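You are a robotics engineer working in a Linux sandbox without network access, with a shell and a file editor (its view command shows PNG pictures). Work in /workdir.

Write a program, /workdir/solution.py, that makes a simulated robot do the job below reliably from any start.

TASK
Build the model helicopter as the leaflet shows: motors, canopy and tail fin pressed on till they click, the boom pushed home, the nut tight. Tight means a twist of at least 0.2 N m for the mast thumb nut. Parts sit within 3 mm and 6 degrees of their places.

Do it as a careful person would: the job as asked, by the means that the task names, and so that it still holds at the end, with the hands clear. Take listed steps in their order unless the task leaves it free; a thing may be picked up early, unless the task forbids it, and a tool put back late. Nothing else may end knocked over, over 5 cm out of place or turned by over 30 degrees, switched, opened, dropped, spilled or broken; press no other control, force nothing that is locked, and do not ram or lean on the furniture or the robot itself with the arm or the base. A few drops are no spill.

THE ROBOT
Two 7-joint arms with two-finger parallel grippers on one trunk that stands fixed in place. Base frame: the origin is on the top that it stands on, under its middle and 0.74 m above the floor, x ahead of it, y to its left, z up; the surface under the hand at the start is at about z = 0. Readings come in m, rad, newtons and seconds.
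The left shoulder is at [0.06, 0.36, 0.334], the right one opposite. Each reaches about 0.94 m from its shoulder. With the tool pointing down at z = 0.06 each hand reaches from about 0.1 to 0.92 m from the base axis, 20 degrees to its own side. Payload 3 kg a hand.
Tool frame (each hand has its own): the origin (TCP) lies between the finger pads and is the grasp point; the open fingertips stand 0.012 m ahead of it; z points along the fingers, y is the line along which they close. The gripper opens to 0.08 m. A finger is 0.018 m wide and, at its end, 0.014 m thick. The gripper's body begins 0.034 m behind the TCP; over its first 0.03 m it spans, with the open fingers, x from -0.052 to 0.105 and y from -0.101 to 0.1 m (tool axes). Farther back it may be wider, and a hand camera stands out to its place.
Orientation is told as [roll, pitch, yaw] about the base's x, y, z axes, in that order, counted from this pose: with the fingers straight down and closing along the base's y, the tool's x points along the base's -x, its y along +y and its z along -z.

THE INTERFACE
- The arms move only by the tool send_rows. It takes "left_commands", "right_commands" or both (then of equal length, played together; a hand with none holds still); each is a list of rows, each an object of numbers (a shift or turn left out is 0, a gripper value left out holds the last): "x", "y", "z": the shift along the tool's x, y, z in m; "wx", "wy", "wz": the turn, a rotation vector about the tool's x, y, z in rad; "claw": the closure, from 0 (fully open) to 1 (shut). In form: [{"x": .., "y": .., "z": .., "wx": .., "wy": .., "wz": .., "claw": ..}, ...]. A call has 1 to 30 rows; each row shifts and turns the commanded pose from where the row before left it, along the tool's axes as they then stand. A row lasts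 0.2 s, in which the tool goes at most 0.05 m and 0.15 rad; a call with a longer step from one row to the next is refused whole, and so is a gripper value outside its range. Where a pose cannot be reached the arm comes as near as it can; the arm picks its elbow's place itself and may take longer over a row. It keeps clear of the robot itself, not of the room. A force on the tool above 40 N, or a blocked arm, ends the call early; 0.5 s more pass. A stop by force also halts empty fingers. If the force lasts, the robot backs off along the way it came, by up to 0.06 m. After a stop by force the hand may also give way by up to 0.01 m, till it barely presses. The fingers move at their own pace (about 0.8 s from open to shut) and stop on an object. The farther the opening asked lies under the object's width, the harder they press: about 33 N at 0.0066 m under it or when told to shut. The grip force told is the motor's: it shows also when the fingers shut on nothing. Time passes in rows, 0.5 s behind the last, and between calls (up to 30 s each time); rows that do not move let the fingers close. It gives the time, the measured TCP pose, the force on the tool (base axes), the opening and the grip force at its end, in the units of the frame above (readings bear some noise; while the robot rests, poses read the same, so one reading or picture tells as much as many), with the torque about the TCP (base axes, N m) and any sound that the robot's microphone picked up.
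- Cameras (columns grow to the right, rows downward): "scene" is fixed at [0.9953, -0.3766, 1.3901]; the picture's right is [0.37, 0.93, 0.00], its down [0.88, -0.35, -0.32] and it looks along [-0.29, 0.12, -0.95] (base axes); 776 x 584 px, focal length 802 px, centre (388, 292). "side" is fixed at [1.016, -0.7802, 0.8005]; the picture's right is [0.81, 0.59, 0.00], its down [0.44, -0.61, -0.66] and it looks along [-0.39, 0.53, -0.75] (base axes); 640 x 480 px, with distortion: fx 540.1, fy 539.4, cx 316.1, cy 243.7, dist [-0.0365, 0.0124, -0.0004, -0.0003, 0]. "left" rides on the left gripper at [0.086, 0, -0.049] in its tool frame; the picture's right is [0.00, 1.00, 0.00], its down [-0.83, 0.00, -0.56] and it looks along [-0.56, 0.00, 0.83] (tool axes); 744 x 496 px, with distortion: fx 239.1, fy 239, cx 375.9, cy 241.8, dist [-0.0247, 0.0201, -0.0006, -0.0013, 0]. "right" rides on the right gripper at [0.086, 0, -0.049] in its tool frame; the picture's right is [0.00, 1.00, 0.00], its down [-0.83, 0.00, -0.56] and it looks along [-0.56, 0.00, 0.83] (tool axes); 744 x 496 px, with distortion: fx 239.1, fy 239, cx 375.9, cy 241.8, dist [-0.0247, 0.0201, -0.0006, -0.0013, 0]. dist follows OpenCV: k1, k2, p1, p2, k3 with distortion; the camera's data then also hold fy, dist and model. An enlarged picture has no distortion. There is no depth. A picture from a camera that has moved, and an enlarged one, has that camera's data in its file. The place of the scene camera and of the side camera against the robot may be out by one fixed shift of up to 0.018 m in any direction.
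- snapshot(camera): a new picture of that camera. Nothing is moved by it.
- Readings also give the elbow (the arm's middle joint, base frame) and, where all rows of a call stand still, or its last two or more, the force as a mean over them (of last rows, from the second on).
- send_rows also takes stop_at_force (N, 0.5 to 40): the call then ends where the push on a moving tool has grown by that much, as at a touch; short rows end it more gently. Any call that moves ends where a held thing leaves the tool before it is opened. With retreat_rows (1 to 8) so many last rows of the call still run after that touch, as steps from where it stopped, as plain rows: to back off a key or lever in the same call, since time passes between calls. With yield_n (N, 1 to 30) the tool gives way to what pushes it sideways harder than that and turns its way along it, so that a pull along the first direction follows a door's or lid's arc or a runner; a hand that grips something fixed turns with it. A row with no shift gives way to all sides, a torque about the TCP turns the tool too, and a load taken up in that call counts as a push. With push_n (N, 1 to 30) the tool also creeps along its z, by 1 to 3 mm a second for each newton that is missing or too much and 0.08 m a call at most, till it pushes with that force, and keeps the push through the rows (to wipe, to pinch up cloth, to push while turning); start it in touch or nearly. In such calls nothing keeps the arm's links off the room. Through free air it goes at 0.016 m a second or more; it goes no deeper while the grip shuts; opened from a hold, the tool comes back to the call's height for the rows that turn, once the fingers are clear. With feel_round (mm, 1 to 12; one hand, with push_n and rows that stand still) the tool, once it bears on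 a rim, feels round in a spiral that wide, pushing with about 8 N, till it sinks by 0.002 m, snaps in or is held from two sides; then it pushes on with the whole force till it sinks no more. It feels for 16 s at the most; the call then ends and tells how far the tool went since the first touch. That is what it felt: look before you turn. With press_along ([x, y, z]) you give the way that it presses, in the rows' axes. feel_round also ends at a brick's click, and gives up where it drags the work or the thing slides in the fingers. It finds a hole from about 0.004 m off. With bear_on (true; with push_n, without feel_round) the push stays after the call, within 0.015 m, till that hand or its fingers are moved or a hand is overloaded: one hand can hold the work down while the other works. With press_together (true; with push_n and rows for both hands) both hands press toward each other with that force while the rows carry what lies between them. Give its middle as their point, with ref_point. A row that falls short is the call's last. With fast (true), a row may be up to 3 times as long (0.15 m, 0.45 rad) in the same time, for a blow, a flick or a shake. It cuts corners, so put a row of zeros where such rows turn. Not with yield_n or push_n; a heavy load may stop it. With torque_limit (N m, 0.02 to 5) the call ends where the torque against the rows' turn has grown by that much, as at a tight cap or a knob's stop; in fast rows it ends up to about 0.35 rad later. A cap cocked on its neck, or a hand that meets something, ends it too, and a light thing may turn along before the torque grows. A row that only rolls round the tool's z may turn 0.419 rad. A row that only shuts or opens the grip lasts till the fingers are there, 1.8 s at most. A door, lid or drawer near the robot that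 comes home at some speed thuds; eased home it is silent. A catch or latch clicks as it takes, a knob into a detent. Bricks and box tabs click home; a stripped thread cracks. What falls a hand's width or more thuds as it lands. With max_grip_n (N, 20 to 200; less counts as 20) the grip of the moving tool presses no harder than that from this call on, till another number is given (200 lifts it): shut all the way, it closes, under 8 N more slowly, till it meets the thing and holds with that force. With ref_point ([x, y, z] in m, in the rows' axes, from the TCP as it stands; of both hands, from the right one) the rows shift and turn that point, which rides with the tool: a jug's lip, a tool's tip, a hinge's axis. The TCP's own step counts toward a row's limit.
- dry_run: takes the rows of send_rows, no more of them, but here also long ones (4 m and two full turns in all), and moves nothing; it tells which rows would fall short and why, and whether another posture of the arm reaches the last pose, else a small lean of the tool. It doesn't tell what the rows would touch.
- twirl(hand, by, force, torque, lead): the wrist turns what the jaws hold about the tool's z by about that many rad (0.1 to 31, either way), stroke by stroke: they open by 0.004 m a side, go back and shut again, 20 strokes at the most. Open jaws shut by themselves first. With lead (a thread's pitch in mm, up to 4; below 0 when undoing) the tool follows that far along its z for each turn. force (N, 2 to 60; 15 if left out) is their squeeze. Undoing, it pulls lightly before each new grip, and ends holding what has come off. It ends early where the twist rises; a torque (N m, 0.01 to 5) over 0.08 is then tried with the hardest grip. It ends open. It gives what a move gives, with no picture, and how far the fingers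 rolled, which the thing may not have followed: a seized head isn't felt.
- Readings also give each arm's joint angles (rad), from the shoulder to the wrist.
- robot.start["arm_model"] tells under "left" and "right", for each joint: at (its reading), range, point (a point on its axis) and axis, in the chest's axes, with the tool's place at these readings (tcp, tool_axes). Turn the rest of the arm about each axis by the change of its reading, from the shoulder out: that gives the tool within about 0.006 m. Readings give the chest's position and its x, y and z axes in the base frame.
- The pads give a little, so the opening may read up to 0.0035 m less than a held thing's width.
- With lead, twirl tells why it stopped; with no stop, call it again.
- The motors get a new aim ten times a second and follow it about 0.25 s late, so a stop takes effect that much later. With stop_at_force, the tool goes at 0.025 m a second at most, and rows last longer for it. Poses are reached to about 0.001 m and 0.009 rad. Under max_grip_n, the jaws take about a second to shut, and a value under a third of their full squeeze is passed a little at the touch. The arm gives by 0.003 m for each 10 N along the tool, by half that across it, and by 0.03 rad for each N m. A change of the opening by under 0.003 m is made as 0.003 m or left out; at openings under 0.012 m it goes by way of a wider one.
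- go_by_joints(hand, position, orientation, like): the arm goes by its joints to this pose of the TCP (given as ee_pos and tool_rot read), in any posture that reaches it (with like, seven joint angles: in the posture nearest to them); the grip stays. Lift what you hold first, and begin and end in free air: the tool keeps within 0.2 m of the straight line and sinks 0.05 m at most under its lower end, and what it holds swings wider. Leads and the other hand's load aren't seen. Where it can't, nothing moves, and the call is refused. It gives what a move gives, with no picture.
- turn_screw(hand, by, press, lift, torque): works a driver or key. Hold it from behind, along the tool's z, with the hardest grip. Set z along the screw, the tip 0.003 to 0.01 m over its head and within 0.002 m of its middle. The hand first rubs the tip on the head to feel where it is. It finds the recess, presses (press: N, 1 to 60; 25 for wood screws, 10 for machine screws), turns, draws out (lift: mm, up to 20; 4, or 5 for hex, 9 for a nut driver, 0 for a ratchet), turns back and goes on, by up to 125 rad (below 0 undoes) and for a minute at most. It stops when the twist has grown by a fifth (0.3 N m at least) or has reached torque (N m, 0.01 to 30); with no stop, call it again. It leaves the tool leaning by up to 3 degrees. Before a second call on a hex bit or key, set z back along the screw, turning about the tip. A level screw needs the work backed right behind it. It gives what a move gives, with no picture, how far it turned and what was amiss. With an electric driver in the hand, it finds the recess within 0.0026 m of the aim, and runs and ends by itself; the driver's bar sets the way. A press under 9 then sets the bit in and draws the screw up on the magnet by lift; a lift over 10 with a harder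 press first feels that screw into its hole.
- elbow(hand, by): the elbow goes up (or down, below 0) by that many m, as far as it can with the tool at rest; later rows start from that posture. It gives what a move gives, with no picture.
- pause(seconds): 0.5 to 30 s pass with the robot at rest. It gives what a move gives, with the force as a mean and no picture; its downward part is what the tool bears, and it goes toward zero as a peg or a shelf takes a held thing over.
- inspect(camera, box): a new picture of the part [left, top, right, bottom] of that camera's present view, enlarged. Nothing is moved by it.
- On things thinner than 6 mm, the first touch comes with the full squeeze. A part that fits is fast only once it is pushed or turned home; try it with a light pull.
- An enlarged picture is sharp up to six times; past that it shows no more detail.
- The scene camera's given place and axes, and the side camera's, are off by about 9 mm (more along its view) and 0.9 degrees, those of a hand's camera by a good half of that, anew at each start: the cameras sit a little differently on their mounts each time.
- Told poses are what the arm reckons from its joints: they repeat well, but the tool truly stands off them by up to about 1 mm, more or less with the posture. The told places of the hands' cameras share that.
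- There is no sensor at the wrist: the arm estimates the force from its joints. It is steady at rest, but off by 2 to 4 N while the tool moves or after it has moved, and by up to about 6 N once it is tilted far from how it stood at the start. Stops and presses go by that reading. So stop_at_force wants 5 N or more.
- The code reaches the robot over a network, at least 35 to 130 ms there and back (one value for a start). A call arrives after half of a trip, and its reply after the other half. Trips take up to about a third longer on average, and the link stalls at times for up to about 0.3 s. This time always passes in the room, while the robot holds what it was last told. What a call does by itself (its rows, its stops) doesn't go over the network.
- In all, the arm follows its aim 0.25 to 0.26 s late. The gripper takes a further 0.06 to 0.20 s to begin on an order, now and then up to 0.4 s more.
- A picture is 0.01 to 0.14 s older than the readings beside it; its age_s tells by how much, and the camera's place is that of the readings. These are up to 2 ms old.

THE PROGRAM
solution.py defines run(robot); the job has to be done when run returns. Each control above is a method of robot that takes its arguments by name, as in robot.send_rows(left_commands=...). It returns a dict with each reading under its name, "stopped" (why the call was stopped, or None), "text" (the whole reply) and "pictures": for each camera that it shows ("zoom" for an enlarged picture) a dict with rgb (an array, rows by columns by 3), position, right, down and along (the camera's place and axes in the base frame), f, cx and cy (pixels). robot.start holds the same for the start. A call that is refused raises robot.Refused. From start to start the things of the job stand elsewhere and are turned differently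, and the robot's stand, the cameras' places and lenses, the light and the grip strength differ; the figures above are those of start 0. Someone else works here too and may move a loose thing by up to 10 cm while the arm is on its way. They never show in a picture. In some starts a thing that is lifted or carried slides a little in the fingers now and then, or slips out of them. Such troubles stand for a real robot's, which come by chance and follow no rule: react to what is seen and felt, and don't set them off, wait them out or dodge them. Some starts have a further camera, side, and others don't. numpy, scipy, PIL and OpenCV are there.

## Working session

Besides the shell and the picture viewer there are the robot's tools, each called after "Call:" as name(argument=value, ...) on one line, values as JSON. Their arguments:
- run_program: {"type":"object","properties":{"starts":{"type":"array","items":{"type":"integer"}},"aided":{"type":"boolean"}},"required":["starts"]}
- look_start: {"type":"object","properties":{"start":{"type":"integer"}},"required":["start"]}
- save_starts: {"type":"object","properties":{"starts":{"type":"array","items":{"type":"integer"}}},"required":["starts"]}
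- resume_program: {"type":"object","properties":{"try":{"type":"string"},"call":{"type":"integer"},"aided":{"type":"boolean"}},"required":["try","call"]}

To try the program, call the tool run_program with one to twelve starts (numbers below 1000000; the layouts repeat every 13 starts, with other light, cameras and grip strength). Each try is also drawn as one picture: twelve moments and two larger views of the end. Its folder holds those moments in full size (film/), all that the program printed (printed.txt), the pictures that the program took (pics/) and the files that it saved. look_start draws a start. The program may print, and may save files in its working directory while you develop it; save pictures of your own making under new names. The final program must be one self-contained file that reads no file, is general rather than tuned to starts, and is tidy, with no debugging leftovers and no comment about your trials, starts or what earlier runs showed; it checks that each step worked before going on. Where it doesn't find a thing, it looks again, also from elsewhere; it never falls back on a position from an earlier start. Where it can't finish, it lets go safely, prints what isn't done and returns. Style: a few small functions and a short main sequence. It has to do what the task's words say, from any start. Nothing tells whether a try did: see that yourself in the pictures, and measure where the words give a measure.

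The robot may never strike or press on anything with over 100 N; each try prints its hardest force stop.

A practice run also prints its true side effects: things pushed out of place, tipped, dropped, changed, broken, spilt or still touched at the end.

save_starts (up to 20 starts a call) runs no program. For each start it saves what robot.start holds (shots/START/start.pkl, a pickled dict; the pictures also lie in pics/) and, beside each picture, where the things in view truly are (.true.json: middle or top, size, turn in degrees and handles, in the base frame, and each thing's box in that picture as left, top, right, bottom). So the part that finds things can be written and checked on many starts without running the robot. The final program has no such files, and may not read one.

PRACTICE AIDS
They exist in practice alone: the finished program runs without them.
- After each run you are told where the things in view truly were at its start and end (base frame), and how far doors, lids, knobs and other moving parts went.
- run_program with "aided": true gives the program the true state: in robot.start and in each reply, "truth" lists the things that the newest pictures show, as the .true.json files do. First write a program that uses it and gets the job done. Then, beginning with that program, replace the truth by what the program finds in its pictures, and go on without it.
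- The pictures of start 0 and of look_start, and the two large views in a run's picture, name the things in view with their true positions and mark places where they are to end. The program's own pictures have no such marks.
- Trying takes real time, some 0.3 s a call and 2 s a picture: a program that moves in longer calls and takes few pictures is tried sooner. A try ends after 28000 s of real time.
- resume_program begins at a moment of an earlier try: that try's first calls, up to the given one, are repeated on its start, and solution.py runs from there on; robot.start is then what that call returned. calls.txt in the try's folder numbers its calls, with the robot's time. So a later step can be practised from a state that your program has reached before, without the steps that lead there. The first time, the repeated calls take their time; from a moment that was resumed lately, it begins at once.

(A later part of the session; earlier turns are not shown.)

View /workdir/m0.png

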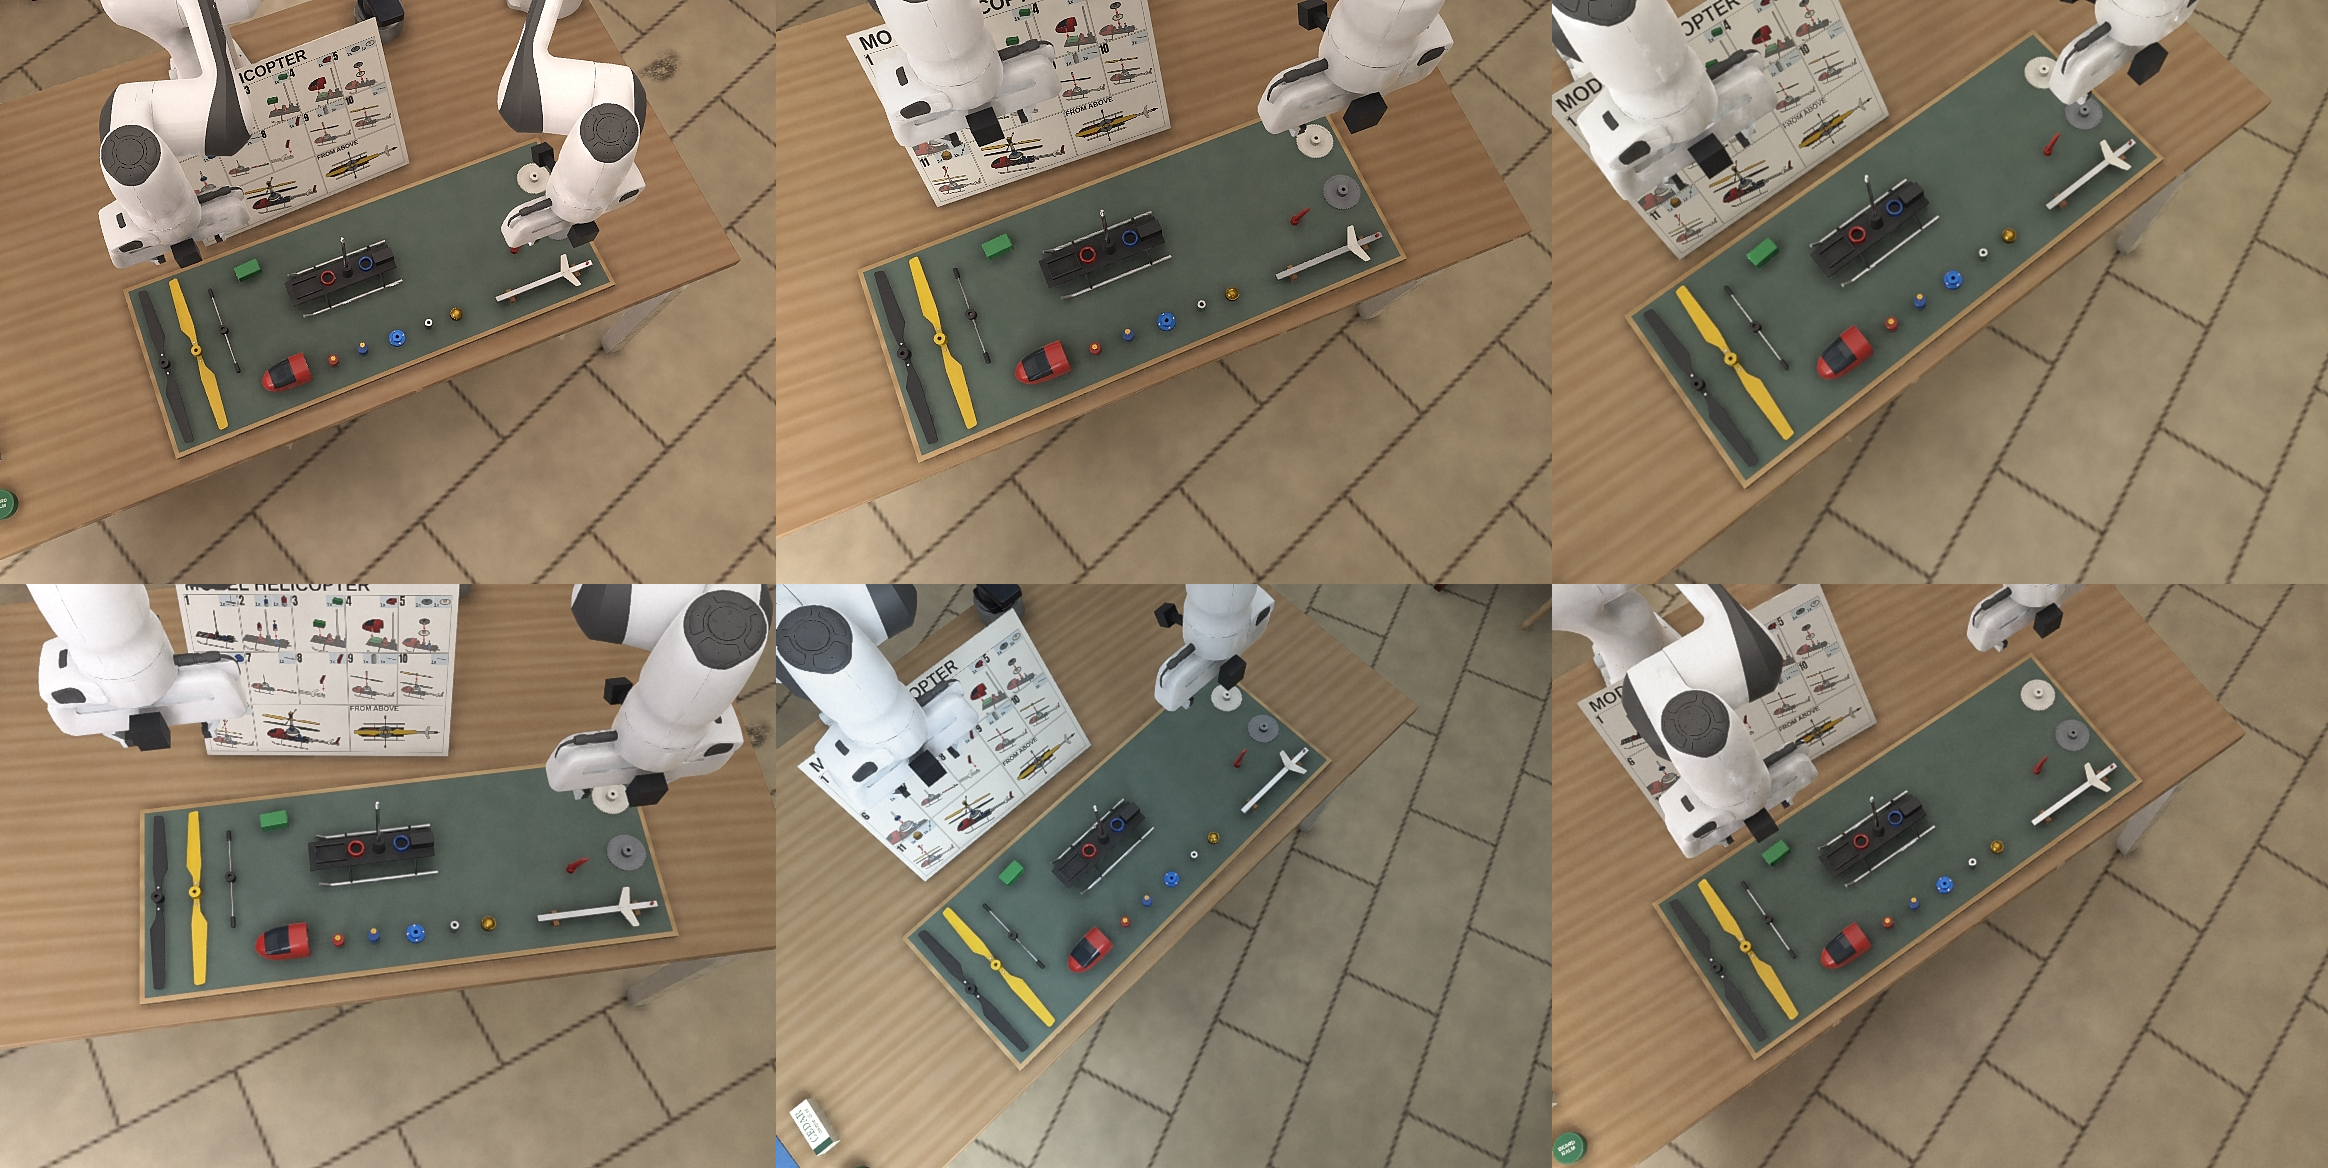

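View /workdir/m1.png

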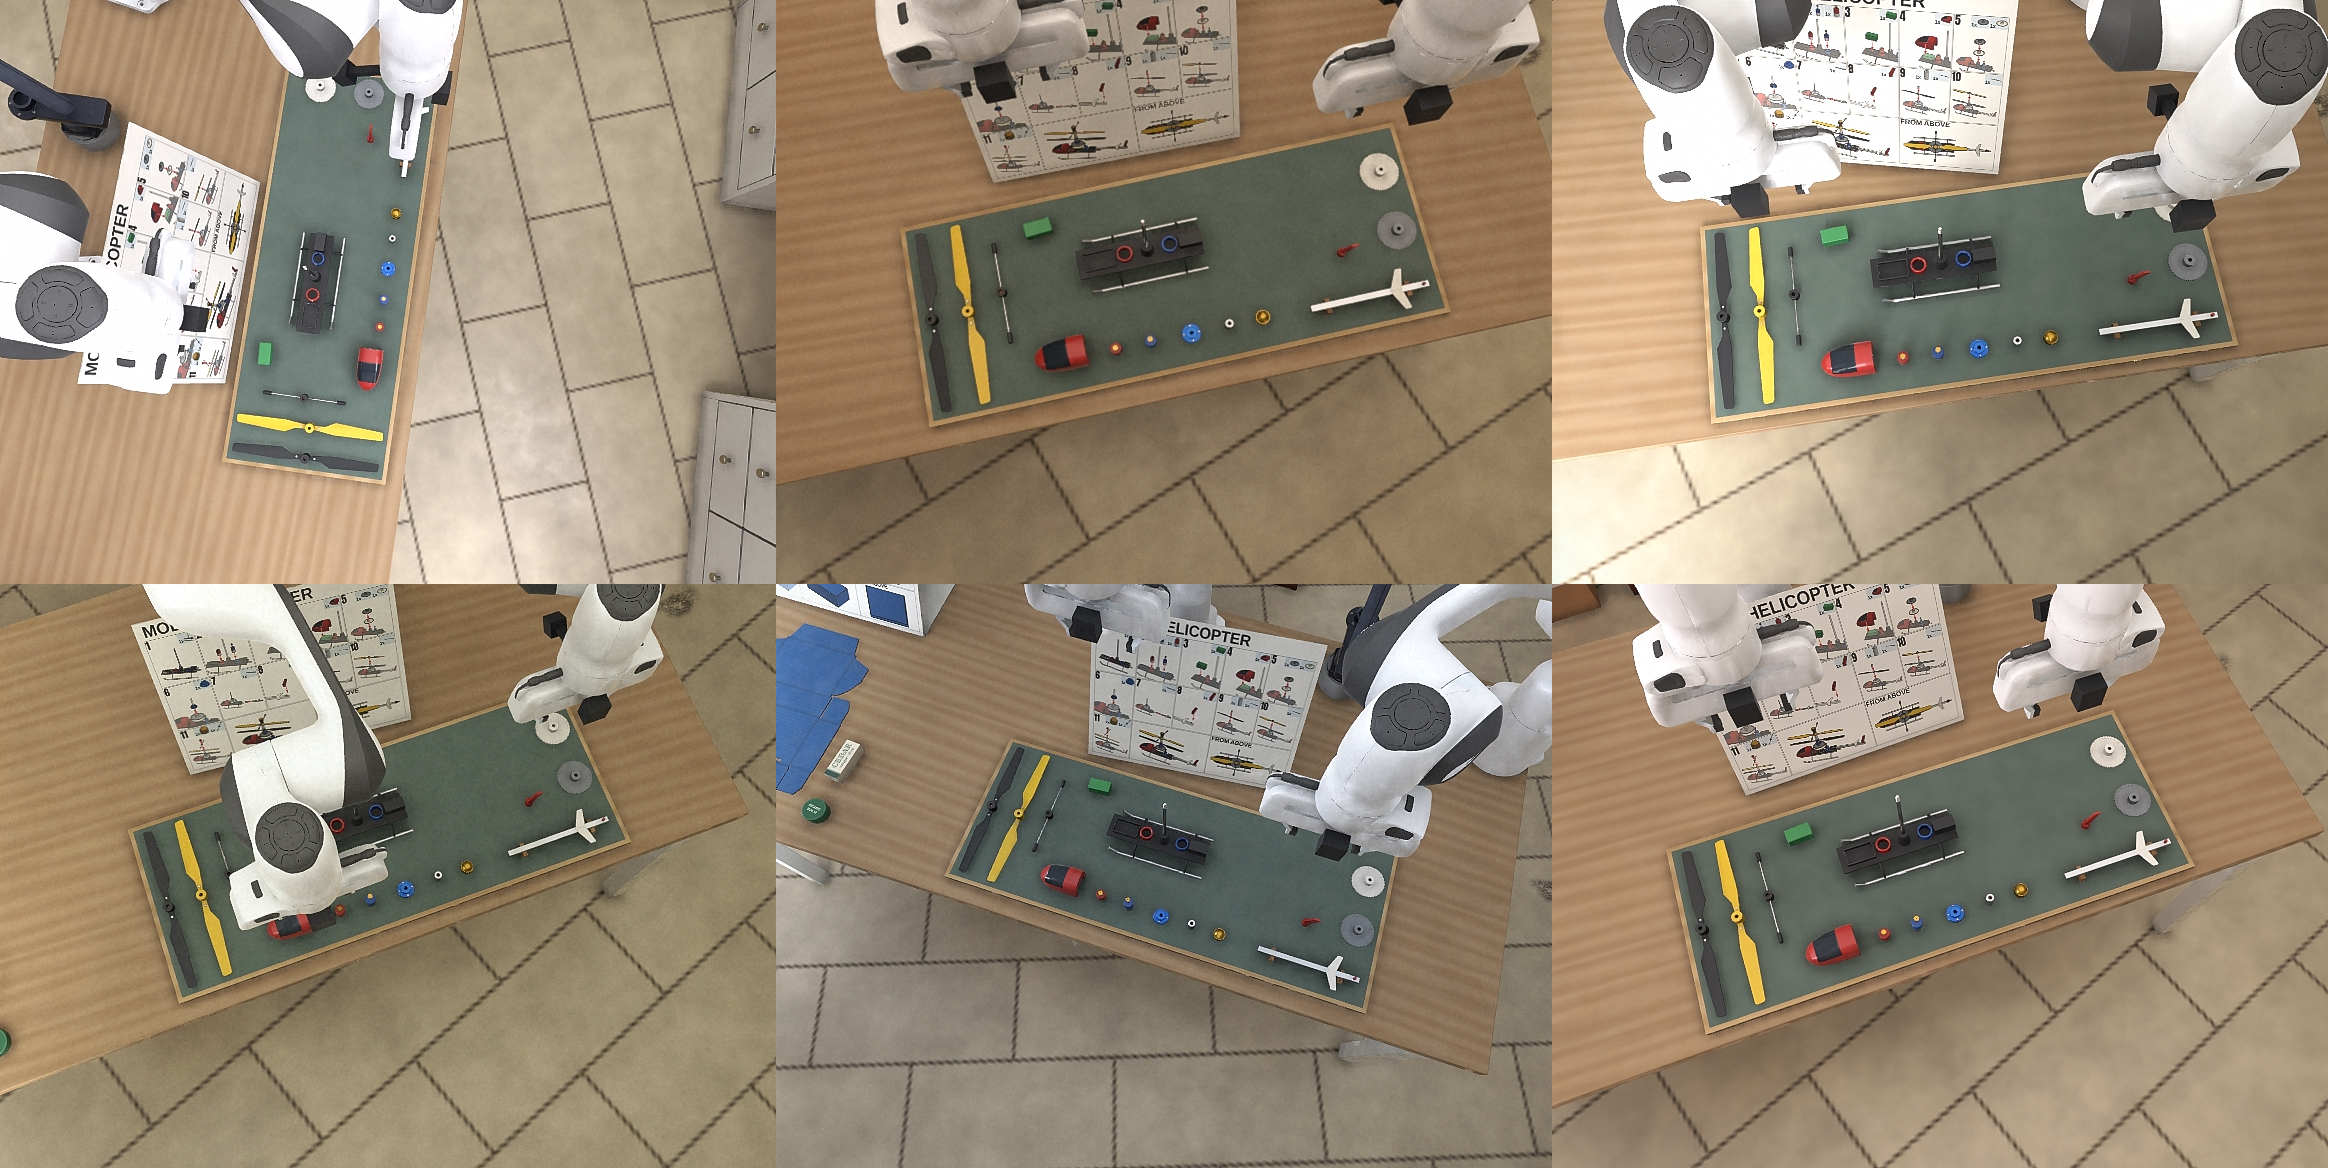

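```bash
cd /workdir; python3 -c "
import json,pickle,glob
for s in range(13):
    T={}
    for f in glob.glob(f'shots/{s}/pics/*.true.json'):
        for t in json.load(open(f))['things']: T[t['name']]=t
    d=pickle.load(open(f'shots/{s}/start.pkl','rb'))
    print('---',s,d['left_ee_pos'],d['right_ee_pos'],list(d['pictures']), d['pictures']['scene']['position'], d['chest position'], d['pictures']['scene']['rgb'].shape, d['pictures']['scene']['f'], d['pictures']['left']['f'],d['pictures']['left']['rgb'].shape)
    for n in sorted(T): t=T[n]; print('  %-20s'%n,t['centre'],t['size'],t['yaw'],t['foot_top_z'],[k for k in t if k not in ('name','centre','size','yaw','tilt','foot_top_z','box')])
"; python3 -c "import cv2,scipy,numpy;print(cv2.__version__,scipy.__version__,numpy.__version__)"; python3 -c "import matplotlib"; python3 -c "import torch"; python3 -c "import mujoco"; which gcc
```

```text
--- 0 [0.6403, 0.0452, 0.2776] [0.4633, -0.4864, 0.2895] ['scene', 'right', 'left', 'side'] [ 0.9953 -0.3766  1.3901] [0.0001, 0.0001, 0.334] (584, 776, 3) 802.3 239.1 (496, 744, 3)
  balance bar          [0.512, -0.504, 0.016] [0.016, 0.168, 0.014] 90.0 [0.009, 0.023] []
  black rotor          [0.532, -0.62, 0.017] [0.295, 0.03, 0.016] -180.0 [0.009, 0.025] []
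  blue motor           [0.642, -0.287, 0.033] [0.018, 0.018, 0.048] 90.0 [0.009, 0.057] []
  flight battery       [0.422, -0.427, 0.019] [0.044, 0.024, 0.02] 94.0 [0.009, 0.029] []
  grey main gear       [0.55, 0.14, 0.016] [0.062, 0.062, 0.014] 90.0 [0.009, 0.023] []
  helicopter canopy    [0.632, -0.43, 0.031] [0.084, 0.048, 0.043] 90.0 [0.009, 0.052] []
  helicopter chassis   [0.502, -0.273, 0.104] [0.202, 0.09, 0.189] 90.0 [0.009, 0.198] []
  helicopter leaflet   [0.237, -0.28, 0.133] [0.42, 0.193, 0.265] 92.0 [0.0, 0.265] []
  mast sleeve          [0.642, -0.162, 0.022] [0.013, 0.013, 0.026] 90.0 [0.009, 0.035] []
  mast thumb nut       [0.642, -0.107, 0.019] [0.022, 0.022, 0.02] 90.0 [0.009, 0.029] []
  red motor            [0.642, -0.342, 0.026] [0.018, 0.018, 0.035] 90.0 [0.009, 0.044] []
  swash plate          [0.642, -0.222, 0.016] [0.03, 0.03, 0.014] 90.0 [0.009, 0.023] []
  tail boom            [0.647, 0.063, 0.03] [0.19, 0.064, 0.018] 90.0 [0.021, 0.039] []
  tail fin             [0.567, 0.049, 0.03] [0.026, 0.014, 0.042] 90.0 [0.009, 0.051] []
  white main gear      [0.447, 0.14, 0.016] [0.062, 0.062, 0.014] 90.0 [0.009, 0.023] []
  yellow rotor         [0.532, -0.56, 0.017] [0.295, 0.03, 0.016] -180.0 [0.009, 0.025] []
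--- 1 [0.5585, 0.041, 0.3416] [0.3945, -0.3487, 0.2949] ['scene', 'right', 'left', 'side'] [ 0.8703 -0.3272  1.0654] [0.0002, 0.0, 0.3339] (584, 776, 3) 663.1 239.1 (496, 744, 3)
  balance bar          [0.53, -0.491, 0.016] [0.016, 0.168, 0.014] 91.0 [0.009, 0.023] []
  black rotor          [0.552, -0.607, 0.017] [0.295, 0.03, 0.016] -179.0 [0.009, 0.025] []
  blue motor           [0.657, -0.272, 0.033] [0.018, 0.018, 0.048] 91.0 [0.009, 0.057] []
  flight battery       [0.439, -0.415, 0.019] [0.044, 0.024, 0.02] 95.0 [0.009, 0.029] []
  grey main gear       [0.559, 0.154, 0.016] [0.062, 0.062, 0.014] 91.0 [0.009, 0.023] []
  helicopter canopy    [0.649, -0.415, 0.031] [0.084, 0.048, 0.043] 91.0 [0.009, 0.052] []
  helicopter chassis   [0.517, -0.26, 0.104] [0.202, 0.09, 0.189] 91.0 [0.009, 0.198] []
  helicopter leaflet   [0.237, -0.276, 0.133] [0.42, 0.193, 0.265] 89.0 [0.0, 0.265] []
  mast sleeve          [0.655, -0.147, 0.022] [0.013, 0.013, 0.026] 91.0 [0.009, 0.035] []
  mast thumb nut       [0.654, -0.092, 0.019] [0.022, 0.022, 0.02] 91.0 [0.009, 0.029] []
  red motor            [0.658, -0.327, 0.026] [0.018, 0.018, 0.035] 91.0 [0.009, 0.044] []
  swash plate          [0.656, -0.207, 0.016] [0.03, 0.03, 0.014] 91.0 [0.009, 0.023] []
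  tail boom            [0.657, 0.078, 0.03] [0.19, 0.064, 0.018] 91.0 [0.021, 0.039] []
  tail fin             [0.577, 0.063, 0.03] [0.026, 0.014, 0.042] 91.0 [0.009, 0.051] []
  white main gear      [0.456, 0.152, 0.016] [0.062, 0.062, 0.014] 91.0 [0.009, 0.023] []
  yellow rotor         [0.551, -0.547, 0.017] [0.295, 0.03, 0.016] -179.0 [0.009, 0.025] []
--- 2 [0.6793, 0.1077, 0.2806] [0.4848, -0.3575, 0.308] ['scene', 'right', 'left', 'side'] [ 0.9616 -0.384   1.0422] [-0.0, 0.0001, 0.3339] (584, 776, 3) 677.2 239.1 (496, 744, 3)
  balance bar          [0.578, -0.444, 0.016] [0.016, 0.168, 0.014] 91.0 [0.009, 0.023] []
  black rotor          [0.599, -0.56, 0.017] [0.295, 0.03, 0.016] -179.0 [0.009, 0.025] []
  blue motor           [0.706, -0.226, 0.033] [0.018, 0.018, 0.048] 91.0 [0.009, 0.057] []
  flight battery       [0.487, -0.368, 0.019] [0.044, 0.024, 0.02] 95.0 [0.009, 0.029] []
  grey main gear       [0.609, 0.2, 0.016] [0.062, 0.062, 0.014] 91.0 [0.009, 0.023] []
  helicopter canopy    [0.697, -0.369, 0.031] [0.084, 0.048, 0.043] 91.0 [0.009, 0.052] []
  helicopter chassis   [0.565, -0.214, 0.104] [0.202, 0.09, 0.189] 91.0 [0.009, 0.198] []
  helicopter leaflet   [0.309, -0.269, 0.133] [0.42, 0.193, 0.265] 90.0 [0.0, 0.265] []
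  mast sleeve          [0.704, -0.101, 0.022] [0.013, 0.013, 0.026] 91.0 [0.009, 0.035] []
  mast thumb nut       [0.704, -0.046, 0.019] [0.022, 0.022, 0.02] 91.0 [0.009, 0.029] []
  red motor            [0.706, -0.281, 0.026] [0.018, 0.018, 0.035] 91.0 [0.009, 0.044] []
  swash plate          [0.705, -0.161, 0.016] [0.03, 0.03, 0.014] 91.0 [0.009, 0.023] []
  tail boom            [0.707, 0.124, 0.03] [0.19, 0.064, 0.018] 91.0 [0.021, 0.039] []
  tail fin             [0.627, 0.109, 0.03] [0.026, 0.014, 0.042] 91.0 [0.009, 0.051] []
  white main gear      [0.506, 0.199, 0.016] [0.062, 0.062, 0.014] 91.0 [0.009, 0.023] []
  yellow rotor         [0.599, -0.5, 0.017] [0.295, 0.03, 0.016] -179.0 [0.009, 0.025] []
--- 3 [0.6192, 0.0973, 0.2871] [0.516, -0.4375, 0.354] ['scene', 'right', 'left', 'side'] [ 0.9796 -0.2359  1.0418] [-0.0, -0.0001, 0.3341] (584, 776, 3) 672.0 239.1 (496, 744, 3)
  balance bar          [0.57, -0.442, 0.016] [0.016, 0.168, 0.014] 90.0 [0.009, 0.023] []
  black rotor          [0.59, -0.558, 0.017] [0.295, 0.03, 0.016] -180.0 [0.009, 0.025] []
  blue motor           [0.7, -0.225, 0.033] [0.018, 0.018, 0.048] 90.0 [0.009, 0.057] []
  flight battery       [0.48, -0.365, 0.019] [0.044, 0.024, 0.02] 94.0 [0.009, 0.029] []
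  grey main gear       [0.608, 0.202, 0.016] [0.062, 0.062, 0.014] 90.0 [0.009, 0.023] []
  helicopter canopy    [0.69, -0.368, 0.031] [0.084, 0.048, 0.043] 90.0 [0.009, 0.052] []
  helicopter chassis   [0.56, -0.211, 0.104] [0.202, 0.09, 0.189] 90.0 [0.009, 0.198] []
  helicopter project board [0.59, -0.17, 0.011] [0.84, 0.33, 0.021] 90.0 [0.0, 0.021] []
  mast sleeve          [0.7, -0.1, 0.022] [0.013, 0.013, 0.026] 90.0 [0.009, 0.035] []
  mast thumb nut       [0.7, -0.045, 0.019] [0.022, 0.022, 0.02] 90.0 [0.009, 0.029] []
  red motor            [0.7, -0.28, 0.026] [0.018, 0.018, 0.035] 90.0 [0.009, 0.044] []
  swash plate          [0.7, -0.16, 0.016] [0.03, 0.03, 0.014] 90.0 [0.009, 0.023] []
  tail boom            [0.705, 0.125, 0.03] [0.19, 0.064, 0.018] 90.0 [0.021, 0.039] []
  tail fin             [0.625, 0.111, 0.03] [0.026, 0.014, 0.042] 90.0 [0.009, 0.051] []
  white main gear      [0.505, 0.202, 0.016] [0.062, 0.062, 0.014] 90.0 [0.009, 0.023] []
  yellow rotor         [0.59, -0.498, 0.017] [0.295, 0.03, 0.016] -180.0 [0.009, 0.025] []
--- 4 [0.5595, 0.046, 0.2838] [0.3947, -0.3618, 0.3094] ['scene', 'right', 'left', 'side'] [ 0.8934 -0.3659  1.058 ] [0.0, 0.0002, 0.334] (584, 776, 3) 573.8 239.1 (496, 744, 3)
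  balance bar          [0.574, -0.447, 0.016] [0.016, 0.168, 0.014] 91.0 [0.009, 0.023] []
  black rotor          [0.597, -0.563, 0.017] [0.295, 0.03, 0.016] -179.0 [0.009, 0.025] []
  blue motor           [0.7, -0.228, 0.033] [0.018, 0.018, 0.048] 91.0 [0.009, 0.057] []
  flight battery       [0.483, -0.372, 0.019] [0.044, 0.024, 0.02] 95.0 [0.009, 0.029] []
  grey main gear       [0.601, 0.198, 0.016] [0.062, 0.062, 0.014] 91.0 [0.009, 0.023] []
  helicopter canopy    [0.693, -0.371, 0.031] [0.084, 0.048, 0.043] 91.0 [0.009, 0.052] []
  helicopter chassis   [0.56, -0.216, 0.104] [0.202, 0.09, 0.189] 91.0 [0.009, 0.198] []
  helicopter leaflet   [0.282, -0.289, 0.133] [0.42, 0.193, 0.265] 89.0 [0.0, 0.265] []
  mast sleeve          [0.698, -0.103, 0.022] [0.013, 0.013, 0.026] 91.0 [0.009, 0.035] []
  mast thumb nut       [0.697, -0.048, 0.019] [0.022, 0.022, 0.02] 91.0 [0.009, 0.029] []
  red motor            [0.701, -0.283, 0.026] [0.018, 0.018, 0.035] 91.0 [0.009, 0.044] []
  swash plate          [0.699, -0.163, 0.016] [0.03, 0.03, 0.014] 91.0 [0.009, 0.023] []
  tail boom            [0.699, 0.122, 0.03] [0.19, 0.064, 0.018] 91.0 [0.021, 0.039] []
  tail fin             [0.619, 0.107, 0.03] [0.026, 0.014, 0.042] 91.0 [0.009, 0.051] []
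  white main gear      [0.498, 0.196, 0.016] [0.062, 0.062, 0.014] 91.0 [0.009, 0.023] []
  yellow rotor         [0.595, -0.503, 0.017] [0.295, 0.03, 0.016] -179.0 [0.009, 0.025] []
--- 5 [0.5127, 0.1287, 0.312] [0.5502, -0.3654, 0.3391] ['scene', 'right', 'left', 'side'] [ 1.0014 -0.3891  1.3841] [-0.0, -0.0, 0.3341] (584, 776, 3) 802.3 239.1 (496, 744, 3)
  balance bar          [0.578, -0.439, 0.016] [0.016, 0.168, 0.014] 91.0 [0.009, 0.023] []
  black rotor          [0.599, -0.554, 0.017] [0.295, 0.03, 0.016] -179.0 [0.009, 0.025] []
  blue motor           [0.705, -0.22, 0.033] [0.018, 0.018, 0.048] 91.0 [0.009, 0.057] []
  flight battery       [0.487, -0.363, 0.019] [0.044, 0.024, 0.02] 95.0 [0.009, 0.029] []
  grey main gear       [0.608, 0.206, 0.016] [0.062, 0.062, 0.014] 91.0 [0.009, 0.023] []
  helicopter canopy    [0.697, -0.363, 0.031] [0.084, 0.048, 0.043] 91.0 [0.009, 0.052] []
  helicopter chassis   [0.565, -0.208, 0.104] [0.202, 0.09, 0.189] 91.0 [0.009, 0.198] []
  helicopter leaflet   [0.267, -0.278, 0.133] [0.42, 0.193, 0.265] 87.0 [0.0, 0.265] []
  mast sleeve          [0.703, -0.095, 0.022] [0.013, 0.013, 0.026] 91.0 [0.009, 0.035] []
  mast thumb nut       [0.703, -0.04, 0.019] [0.022, 0.022, 0.02] 91.0 [0.009, 0.029] []
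  red motor            [0.706, -0.275, 0.026] [0.018, 0.018, 0.035] 91.0 [0.009, 0.044] []
  swash plate          [0.704, -0.155, 0.016] [0.03, 0.03, 0.014] 91.0 [0.009, 0.023] []
  tail boom            [0.706, 0.13, 0.03] [0.19, 0.064, 0.018] 91.0 [0.021, 0.039] []
  tail fin             [0.626, 0.115, 0.03] [0.026, 0.014, 0.042] 91.0 [0.009, 0.051] []
  white main gear      [0.505, 0.204, 0.016] [0.062, 0.062, 0.014] 91.0 [0.009, 0.023] []
  yellow rotor         [0.598, -0.495, 0.017] [0.295, 0.03, 0.016] -179.0 [0.009, 0.025] []
--- 6 [0.6497, 0.0008, 0.3302] [0.3758, -0.3583, 0.3501] ['scene', 'right', 'left', 'side'] [ 0.6667 -0.3531  1.1023] [0.0001, -0.0001, 0.3338] (584, 776, 3) 530.2 239.1 (496, 744, 3)
  balance bar          [0.52, -0.492, 0.016] [0.016, 0.168, 0.014] 90.0 [0.009, 0.023] []
  black rotor          [0.54, -0.608, 0.017] [0.295, 0.03, 0.016] -180.0 [0.009, 0.025] []
  blue motor           [0.65, -0.275, 0.033] [0.018, 0.018, 0.048] 90.0 [0.009, 0.057] []
  flight battery       [0.43, -0.415, 0.019] [0.044, 0.024, 0.02] 94.0 [0.009, 0.029] []
  grey main gear       [0.558, 0.152, 0.016] [0.062, 0.062, 0.014] 90.0 [0.009, 0.023] []
  helicopter canopy    [0.64, -0.418, 0.031] [0.084, 0.048, 0.043] 90.0 [0.009, 0.052] []
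  helicopter chassis   [0.51, -0.261, 0.104] [0.202, 0.09, 0.189] 90.0 [0.009, 0.198] []
  helicopter leaflet   [0.261, -0.275, 0.133] [0.42, 0.193, 0.265] 89.0 [0.0, 0.265] []
  mast sleeve          [0.65, -0.15, 0.022] [0.013, 0.013, 0.026] 90.0 [0.009, 0.035] []
  mast thumb nut       [0.65, -0.095, 0.019] [0.022, 0.022, 0.02] 90.0 [0.009, 0.029] []
  red motor            [0.65, -0.33, 0.026] [0.018, 0.018, 0.035] 90.0 [0.009, 0.044] []
  swash plate          [0.65, -0.21, 0.016] [0.03, 0.03, 0.014] 90.0 [0.009, 0.023] []
  tail boom            [0.655, 0.075, 0.03] [0.19, 0.064, 0.018] 90.0 [0.021, 0.039] []
  tail fin             [0.575, 0.061, 0.03] [0.026, 0.014, 0.042] 90.0 [0.009, 0.051] []
  white main gear      [0.455, 0.152, 0.016] [0.062, 0.062, 0.014] 90.0 [0.009, 0.023] []
  yellow rotor         [0.54, -0.548, 0.017] [0.295, 0.03, 0.016] -180.0 [0.009, 0.025] []
--- 7 [0.4835, 0.0379, 0.3743] [0.3684, -0.381, 0.3797] ['scene', 'right', 'left', 'side'] [ 0.7804 -0.2727  1.0925] [0.0001, 0.0, 0.334] (584, 776, 3) 668.5 239.1 (496, 744, 3)
  balance bar          [0.519, -0.504, 0.016] [0.016, 0.168, 0.014] 90.0 [0.009, 0.023] []
  black rotor          [0.539, -0.62, 0.017] [0.295, 0.03, 0.016] -180.0 [0.009, 0.025] []
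  blue motor           [0.648, -0.286, 0.033] [0.018, 0.018, 0.048] 90.0 [0.009, 0.057] []
  flight battery       [0.428, -0.427, 0.019] [0.044, 0.024, 0.02] 94.0 [0.009, 0.029] []
  grey main gear       [0.554, 0.14, 0.016] [0.062, 0.062, 0.014] 90.0 [0.009, 0.023] []
  helicopter canopy    [0.638, -0.429, 0.031] [0.084, 0.048, 0.043] 90.0 [0.009, 0.052] []
  helicopter chassis   [0.508, -0.273, 0.104] [0.202, 0.09, 0.189] 90.0 [0.009, 0.198] []
  helicopter leaflet   [0.238, -0.276, 0.133] [0.42, 0.193, 0.265] 89.0 [0.0, 0.265] []
  mast sleeve          [0.647, -0.161, 0.022] [0.013, 0.013, 0.026] 90.0 [0.009, 0.035] []
  mast thumb nut       [0.647, -0.106, 0.019] [0.022, 0.022, 0.02] 90.0 [0.009, 0.029] []
  red motor            [0.648, -0.341, 0.026] [0.018, 0.018, 0.035] 90.0 [0.009, 0.044] []
  swash plate          [0.648, -0.221, 0.016] [0.03, 0.03, 0.014] 90.0 [0.009, 0.023] []
  tail boom            [0.652, 0.064, 0.03] [0.19, 0.064, 0.018] 90.0 [0.021, 0.039] []
  tail fin             [0.572, 0.05, 0.03] [0.026, 0.014, 0.042] 90.0 [0.009, 0.051] []
  white main gear      [0.451, 0.14, 0.016] [0.062, 0.062, 0.014] 90.0 [0.009, 0.023] []
  yellow rotor         [0.539, -0.56, 0.017] [0.295, 0.03, 0.016] -180.0 [0.009, 0.025] []
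--- 8 [0.6394, 0.2291, 0.3544] [0.5409, -0.2297, 0.3239] ['scene', 'right', 'left', 'side'] [ 0.9059 -0.0607  1.076 ] [-0.0001, -0.0001, 0.3339] (584, 776, 3) 674.7 239.1 (496, 744, 3)
  balance bar          [0.585, -0.262, 0.016] [0.016, 0.168, 0.014] 90.0 [0.009, 0.023] []
  black rotor          [0.605, -0.379, 0.017] [0.295, 0.03, 0.016] 180.0 [0.009, 0.025] []
  blue motor           [0.715, -0.046, 0.033] [0.018, 0.018, 0.048] 90.0 [0.009, 0.057] []
  flight battery       [0.495, -0.185, 0.019] [0.044, 0.024, 0.02] 94.0 [0.009, 0.029] []
  grey main gear       [0.624, 0.381, 0.016] [0.062, 0.062, 0.014] 90.0 [0.009, 0.023] []
  helicopter canopy    [0.705, -0.189, 0.031] [0.084, 0.048, 0.043] 90.0 [0.009, 0.052] []
  helicopter chassis   [0.575, -0.031, 0.104] [0.202, 0.09, 0.189] 90.0 [0.009, 0.198] []
  helicopter leaflet   [0.277, -0.08, 0.133] [0.42, 0.193, 0.265] 76.0 [0.0, 0.265] []
  mast sleeve          [0.715, 0.079, 0.022] [0.013, 0.013, 0.026] 90.0 [0.009, 0.035] []
  mast thumb nut       [0.715, 0.134, 0.019] [0.022, 0.022, 0.02] 90.0 [0.009, 0.029] []
  red motor            [0.715, -0.101, 0.026] [0.018, 0.018, 0.035] 90.0 [0.009, 0.044] []
  swash plate          [0.715, 0.019, 0.016] [0.03, 0.03, 0.014] 90.0 [0.009, 0.023] []
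  tail boom            [0.721, 0.304, 0.03] [0.19, 0.064, 0.018] 90.0 [0.021, 0.039] []
  tail fin             [0.641, 0.291, 0.03] [0.026, 0.014, 0.042] 90.0 [0.009, 0.051] []
  white main gear      [0.521, 0.382, 0.016] [0.062, 0.062, 0.014] 90.0 [0.009, 0.023] []
  yellow rotor         [0.605, -0.319, 0.017] [0.295, 0.03, 0.016] 180.0 [0.009, 0.025] []
--- 9 [0.554, 0.0788, 0.3295] [0.6942, -0.3604, 0.3299] ['scene', 'right', 'left', 'side'] [ 0.9539 -0.3507  1.4043] [0.0001, 0.0, 0.3339] (584, 776, 3) 802.3 239.1 (496, 744, 3)
  balance bar          [0.523, -0.488, 0.016] [0.016, 0.168, 0.014] 89.0 [0.009, 0.023] []
  black rotor          [0.542, -0.604, 0.017] [0.295, 0.03, 0.016] 179.0 [0.009, 0.025] []
  blue motor           [0.655, -0.272, 0.033] [0.018, 0.018, 0.048] 89.0 [0.009, 0.057] []
  flight battery       [0.434, -0.41, 0.019] [0.044, 0.024, 0.02] 93.0 [0.009, 0.029] []
  grey main gear       [0.568, 0.156, 0.016] [0.062, 0.062, 0.014] 89.0 [0.009, 0.023] []
  helicopter canopy    [0.644, -0.415, 0.031] [0.084, 0.048, 0.043] 89.0 [0.009, 0.052] []
  helicopter chassis   [0.516, -0.257, 0.104] [0.202, 0.09, 0.189] 89.0 [0.009, 0.198] []
  helicopter project board [0.546, -0.216, 0.011] [0.84, 0.33, 0.021] 89.0 [0.0, 0.021] []
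  mast sleeve          [0.657, -0.147, 0.022] [0.013, 0.013, 0.026] 89.0 [0.009, 0.035] []
  mast thumb nut       [0.658, -0.092, 0.019] [0.022, 0.022, 0.02] 89.0 [0.009, 0.029] []
  red motor            [0.655, -0.327, 0.026] [0.018, 0.018, 0.035] 89.0 [0.009, 0.044] []
  swash plate          [0.656, -0.207, 0.016] [0.03, 0.03, 0.014] 89.0 [0.009, 0.023] []
  tail boom            [0.664, 0.077, 0.03] [0.19, 0.064, 0.018] 89.0 [0.021, 0.039] []
  tail fin             [0.584, 0.064, 0.03] [0.026, 0.014, 0.042] 89.0 [0.009, 0.051] []
  white main gear      [0.465, 0.157, 0.016] [0.062, 0.062, 0.014] 89.0 [0.009, 0.023] []
  yellow rotor         [0.542, -0.544, 0.017] [0.295, 0.03, 0.016] 179.0 [0.009, 0.025] []
--- 10 [0.5498, -0.0018, 0.3313] [0.365, -0.3967, 0.3825] ['scene', 'right', 'left', 'side'] [ 0.9115 -0.1264  1.0493] [0.0001, -0.0, 0.3341] (584, 776, 3) 562.4 239.1 (496, 744, 3)
  balance bar          [0.52, -0.492, 0.016] [0.016, 0.168, 0.014] 90.0 [0.009, 0.023] []
  black rotor          [0.54, -0.608, 0.017] [0.295, 0.03, 0.016] -180.0 [0.009, 0.025] []
  blue motor           [0.65, -0.275, 0.033] [0.018, 0.018, 0.048] 90.0 [0.009, 0.057] []
  flight battery       [0.43, -0.415, 0.019] [0.044, 0.024, 0.02] 94.0 [0.009, 0.029] []
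  grey main gear       [0.558, 0.152, 0.016] [0.062, 0.062, 0.014] 90.0 [0.009, 0.023] []
  helicopter canopy    [0.64, -0.418, 0.031] [0.084, 0.048, 0.043] 90.0 [0.009, 0.052] []
  helicopter chassis   [0.51, -0.261, 0.104] [0.202, 0.09, 0.189] 90.0 [0.009, 0.198] []
  helicopter leaflet   [0.239, -0.271, 0.133] [0.42, 0.193, 0.265] 96.0 [0.0, 0.265] []
  mast sleeve          [0.65, -0.15, 0.022] [0.013, 0.013, 0.026] 90.0 [0.009, 0.035] []
  mast thumb nut       [0.65, -0.095, 0.019] [0.022, 0.022, 0.02] 90.0 [0.009, 0.029] []
  red motor            [0.65, -0.33, 0.026] [0.018, 0.018, 0.035] 90.0 [0.009, 0.044] []
  swash plate          [0.65, -0.21, 0.016] [0.03, 0.03, 0.014] 90.0 [0.009, 0.023] []
  tail boom            [0.655, 0.075, 0.03] [0.19, 0.064, 0.018] 90.0 [0.021, 0.039] []
  tail fin             [0.575, 0.061, 0.03] [0.026, 0.014, 0.042] 90.0 [0.009, 0.051] []
  white main gear      [0.455, 0.152, 0.016] [0.062, 0.062, 0.014] 90.0 [0.009, 0.023] []
  yellow rotor         [0.54, -0.548, 0.017] [0.295, 0.03, 0.016] -180.0 [0.009, 0.025] []
--- 11 [0.5212, -0.0208, 0.3093] [0.4228, -0.4124, 0.3398] ['scene', 'right', 'left', 'side'] [ 0.9383 -0.3379  1.0389] [0.0, 0.0001, 0.334] (584, 776, 3) 638.6 239.1 (496, 744, 3)
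  balance bar          [0.534, -0.507, 0.016] [0.016, 0.168, 0.014] 90.0 [0.009, 0.023] []
  black rotor          [0.553, -0.623, 0.017] [0.295, 0.03, 0.016] 180.0 [0.009, 0.025] []
  blue motor           [0.666, -0.291, 0.033] [0.018, 0.018, 0.048] 90.0 [0.009, 0.057] []
  flight battery       [0.445, -0.429, 0.019] [0.044, 0.024, 0.02] 94.0 [0.009, 0.029] []
  grey main gear       [0.577, 0.137, 0.016] [0.062, 0.062, 0.014] 90.0 [0.009, 0.023] []
  helicopter canopy    [0.655, -0.434, 0.031] [0.084, 0.048, 0.043] 90.0 [0.009, 0.052] []
  helicopter chassis   [0.526, -0.276, 0.104] [0.202, 0.09, 0.189] 90.0 [0.009, 0.198] []
  helicopter leaflet   [0.228, -0.293, 0.133] [0.42, 0.193, 0.265] 92.0 [0.0, 0.265] []
  mast sleeve          [0.667, -0.166, 0.022] [0.013, 0.013, 0.026] 90.0 [0.009, 0.035] []
  mast thumb nut       [0.667, -0.111, 0.019] [0.022, 0.022, 0.02] 90.0 [0.009, 0.029] []
  red motor            [0.665, -0.346, 0.026] [0.018, 0.018, 0.035] 90.0 [0.009, 0.044] []
  swash plate          [0.666, -0.226, 0.016] [0.03, 0.03, 0.014] 90.0 [0.009, 0.023] []
  tail boom            [0.674, 0.059, 0.03] [0.19, 0.064, 0.018] 90.0 [0.021, 0.039] []
  tail fin             [0.593, 0.046, 0.03] [0.026, 0.014, 0.042] 90.0 [0.009, 0.051] []
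  white main gear      [0.474, 0.138, 0.016] [0.062, 0.062, 0.014] 90.0 [0.009, 0.023] []
  yellow rotor         [0.554, -0.563, 0.017] [0.295, 0.03, 0.016] 180.0 [0.009, 0.025] []
--- 12 [0.5612, 0.0093, 0.3657] [0.5398, -0.4347, 0.372] ['scene', 'right', 'left', 'side'] [ 0.7806 -0.2995  1.0916] [-0.0001, 0.0, 0.3341] (584, 776, 3) 677.1 239.1 (496, 744, 3)
  balance bar          [0.525, -0.498, 0.016] [0.016, 0.168, 0.014] 90.0 [0.009, 0.023] []
  black rotor          [0.546, -0.614, 0.017] [0.295, 0.03, 0.016] -180.0 [0.009, 0.025] []
  blue motor           [0.653, -0.28, 0.033] [0.018, 0.018, 0.048] 90.0 [0.009, 0.057] []
  flight battery       [0.434, -0.422, 0.019] [0.044, 0.024, 0.02] 94.0 [0.009, 0.029] []
  grey main gear       [0.557, 0.146, 0.016] [0.062, 0.062, 0.014] 90.0 [0.009, 0.023] []
  helicopter canopy    [0.644, -0.423, 0.031] [0.084, 0.048, 0.043] 90.0 [0.009, 0.052] []
  helicopter chassis   [0.513, -0.267, 0.104] [0.202, 0.09, 0.189] 90.0 [0.009, 0.198] []
  helicopter project board [0.543, -0.226, 0.011] [0.84, 0.33, 0.021] 90.0 [0.0, 0.021] []
  mast sleeve          [0.652, -0.155, 0.022] [0.013, 0.013, 0.026] 90.0 [0.009, 0.035] []
  mast thumb nut       [0.652, -0.1, 0.019] [0.022, 0.022, 0.02] 90.0 [0.009, 0.029] []
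  red motor            [0.654, -0.335, 0.026] [0.018, 0.018, 0.035] 90.0 [0.009, 0.044] []
  swash plate          [0.653, -0.215, 0.016] [0.03, 0.03, 0.014] 90.0 [0.009, 0.023] []
  tail boom            [0.655, 0.07, 0.03] [0.19, 0.064, 0.018] 90.0 [0.021, 0.039] []
  tail fin             [0.575, 0.055, 0.03] [0.026, 0.014, 0.042] 90.0 [0.009, 0.051] []
  white main gear      [0.454, 0.145, 0.016] [0.062, 0.062, 0.014] 90.0 [0.009, 0.023] []
  yellow rotor         [0.546, -0.554, 0.017] [0.295, 0.03, 0.016] -180.0 [0.009, 0.025] []
4.12.0 1.16.1 2.3.5Traceback (most recent call last):
  File "<string>", line 1, in <module>
    import matplotlib
ModuleNotFoundError: No module named 'matplotlib'
Traceback (most recent call last):
  File "<string>", line 1, in <module>
    import torch
ModuleNotFoundError: No module named 'torch'
which: no gcc in (/usr/local/sbin:/usr/local/bin:/usr/sbin:/usr/bin:/sbin:/bin)
```

```bash
cd /workdir; mkdir -p dev; cat > dev/lib.py <<'EOF'
import math, pickle
import numpy as np
import cv2
from scipy.spatial.transform import Rotation as Rot

DOWN = np.diag([-1.0, 1.0, -1.0])

def tool(yaw=0.0, pitch=0.0, roll=0.0):
    return Rot.from_euler('xyz', [roll, pitch, yaw]).as_matrix() @ DOWN

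class Bot:
    def __init__(s, robot):
        s.r = robot
        s.last = robot.start
        s.cmd = {h: s.pose(h) for h in ('left', 'right')}
    def pose(s, h):
        return np.array(s.last[h + '_ee_pos']), Rot.from_euler('xyz', s.last[h + '_tool_rot']).as_matrix() @ DOWN
    def call(s, name, **kw):
        o = getattr(s.r, name)(**kw)
        if 'left_ee_pos' in o: s.last = o
        return o
    def rows(s, h, p, R=None, step=0.045, turn=0.14, claw=None, start=None):
        p0, R0 = start or s.pose(h)
        R = R0 if R is None else R
        w = Rot.from_matrix(R0.T @ R).as_rotvec()
        n = max(1, math.ceil(np.linalg.norm(p - p0) / step), math.ceil(np.linalg.norm(w) / turn))
        out = []
        for i in range(n):
            Ri = R0 @ Rot.from_rotvec(w * i / n).as_matrix()
            d = Ri.T @ (p - p0) / n
            row = dict(zip(('x', 'y', 'z', 'wx', 'wy', 'wz'), map(float, [*d, *(w / n)])))
            if claw is not None: row['claw'] = claw
            out.append(row)
        return out
    def move(s, h, p, R=None, step=0.045, claw=None, **kw):
        rows = s.rows(h, np.array(p, float), R, step, claw=claw)
        for i in range(0, len(rows), 30):
            o = s.call('send_rows', **{h + '_commands': rows[i:i + 30]}, **kw)
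            if o['stopped']: print('STOPPED', o['stopped']); break
        return o

def proj(pic, P):
    P = np.atleast_2d(np.array(P, float)) - pic['position']
    z = P @ pic['along']
    return np.c_[P @ pic['right'] / z * pic['f'] + pic['cx'], P @ pic['down'] / z * pic['f'] + pic['cy']]
EOF
cat > dev/e1.py <<'EOF'
def run(robot):
    b = Bot(robot)
    o = b.move('right', [0.45, -0.75, 0.35], tool(-0.5))
    print(o['text']); print(o.keys(), list(o['pictures']))
    o = b.move('left', [0.5, 0.45, 0.35], tool(0.5))
    o = robot.snapshot(camera='scene'); print(o['text'])
    for y0 in (0, 60, 120):
        for x0 in (150, 250, 350):
            pass
    for box in ([170,0,470,200],[170,0,320,100],[320,0,470,100],[170,60,320,180],[320,60,470,180]):
        o = robot.inspect(camera='scene', box=box); print(o['text']); print({k:(v if k!='rgb' else v.shape) for k,v in o['pictures']['zoom'].items()})
    o = robot.snapshot(camera='side')
EOF
cat dev/lib.py dev/e1.py > solution.py
```

```text
(no output)
```

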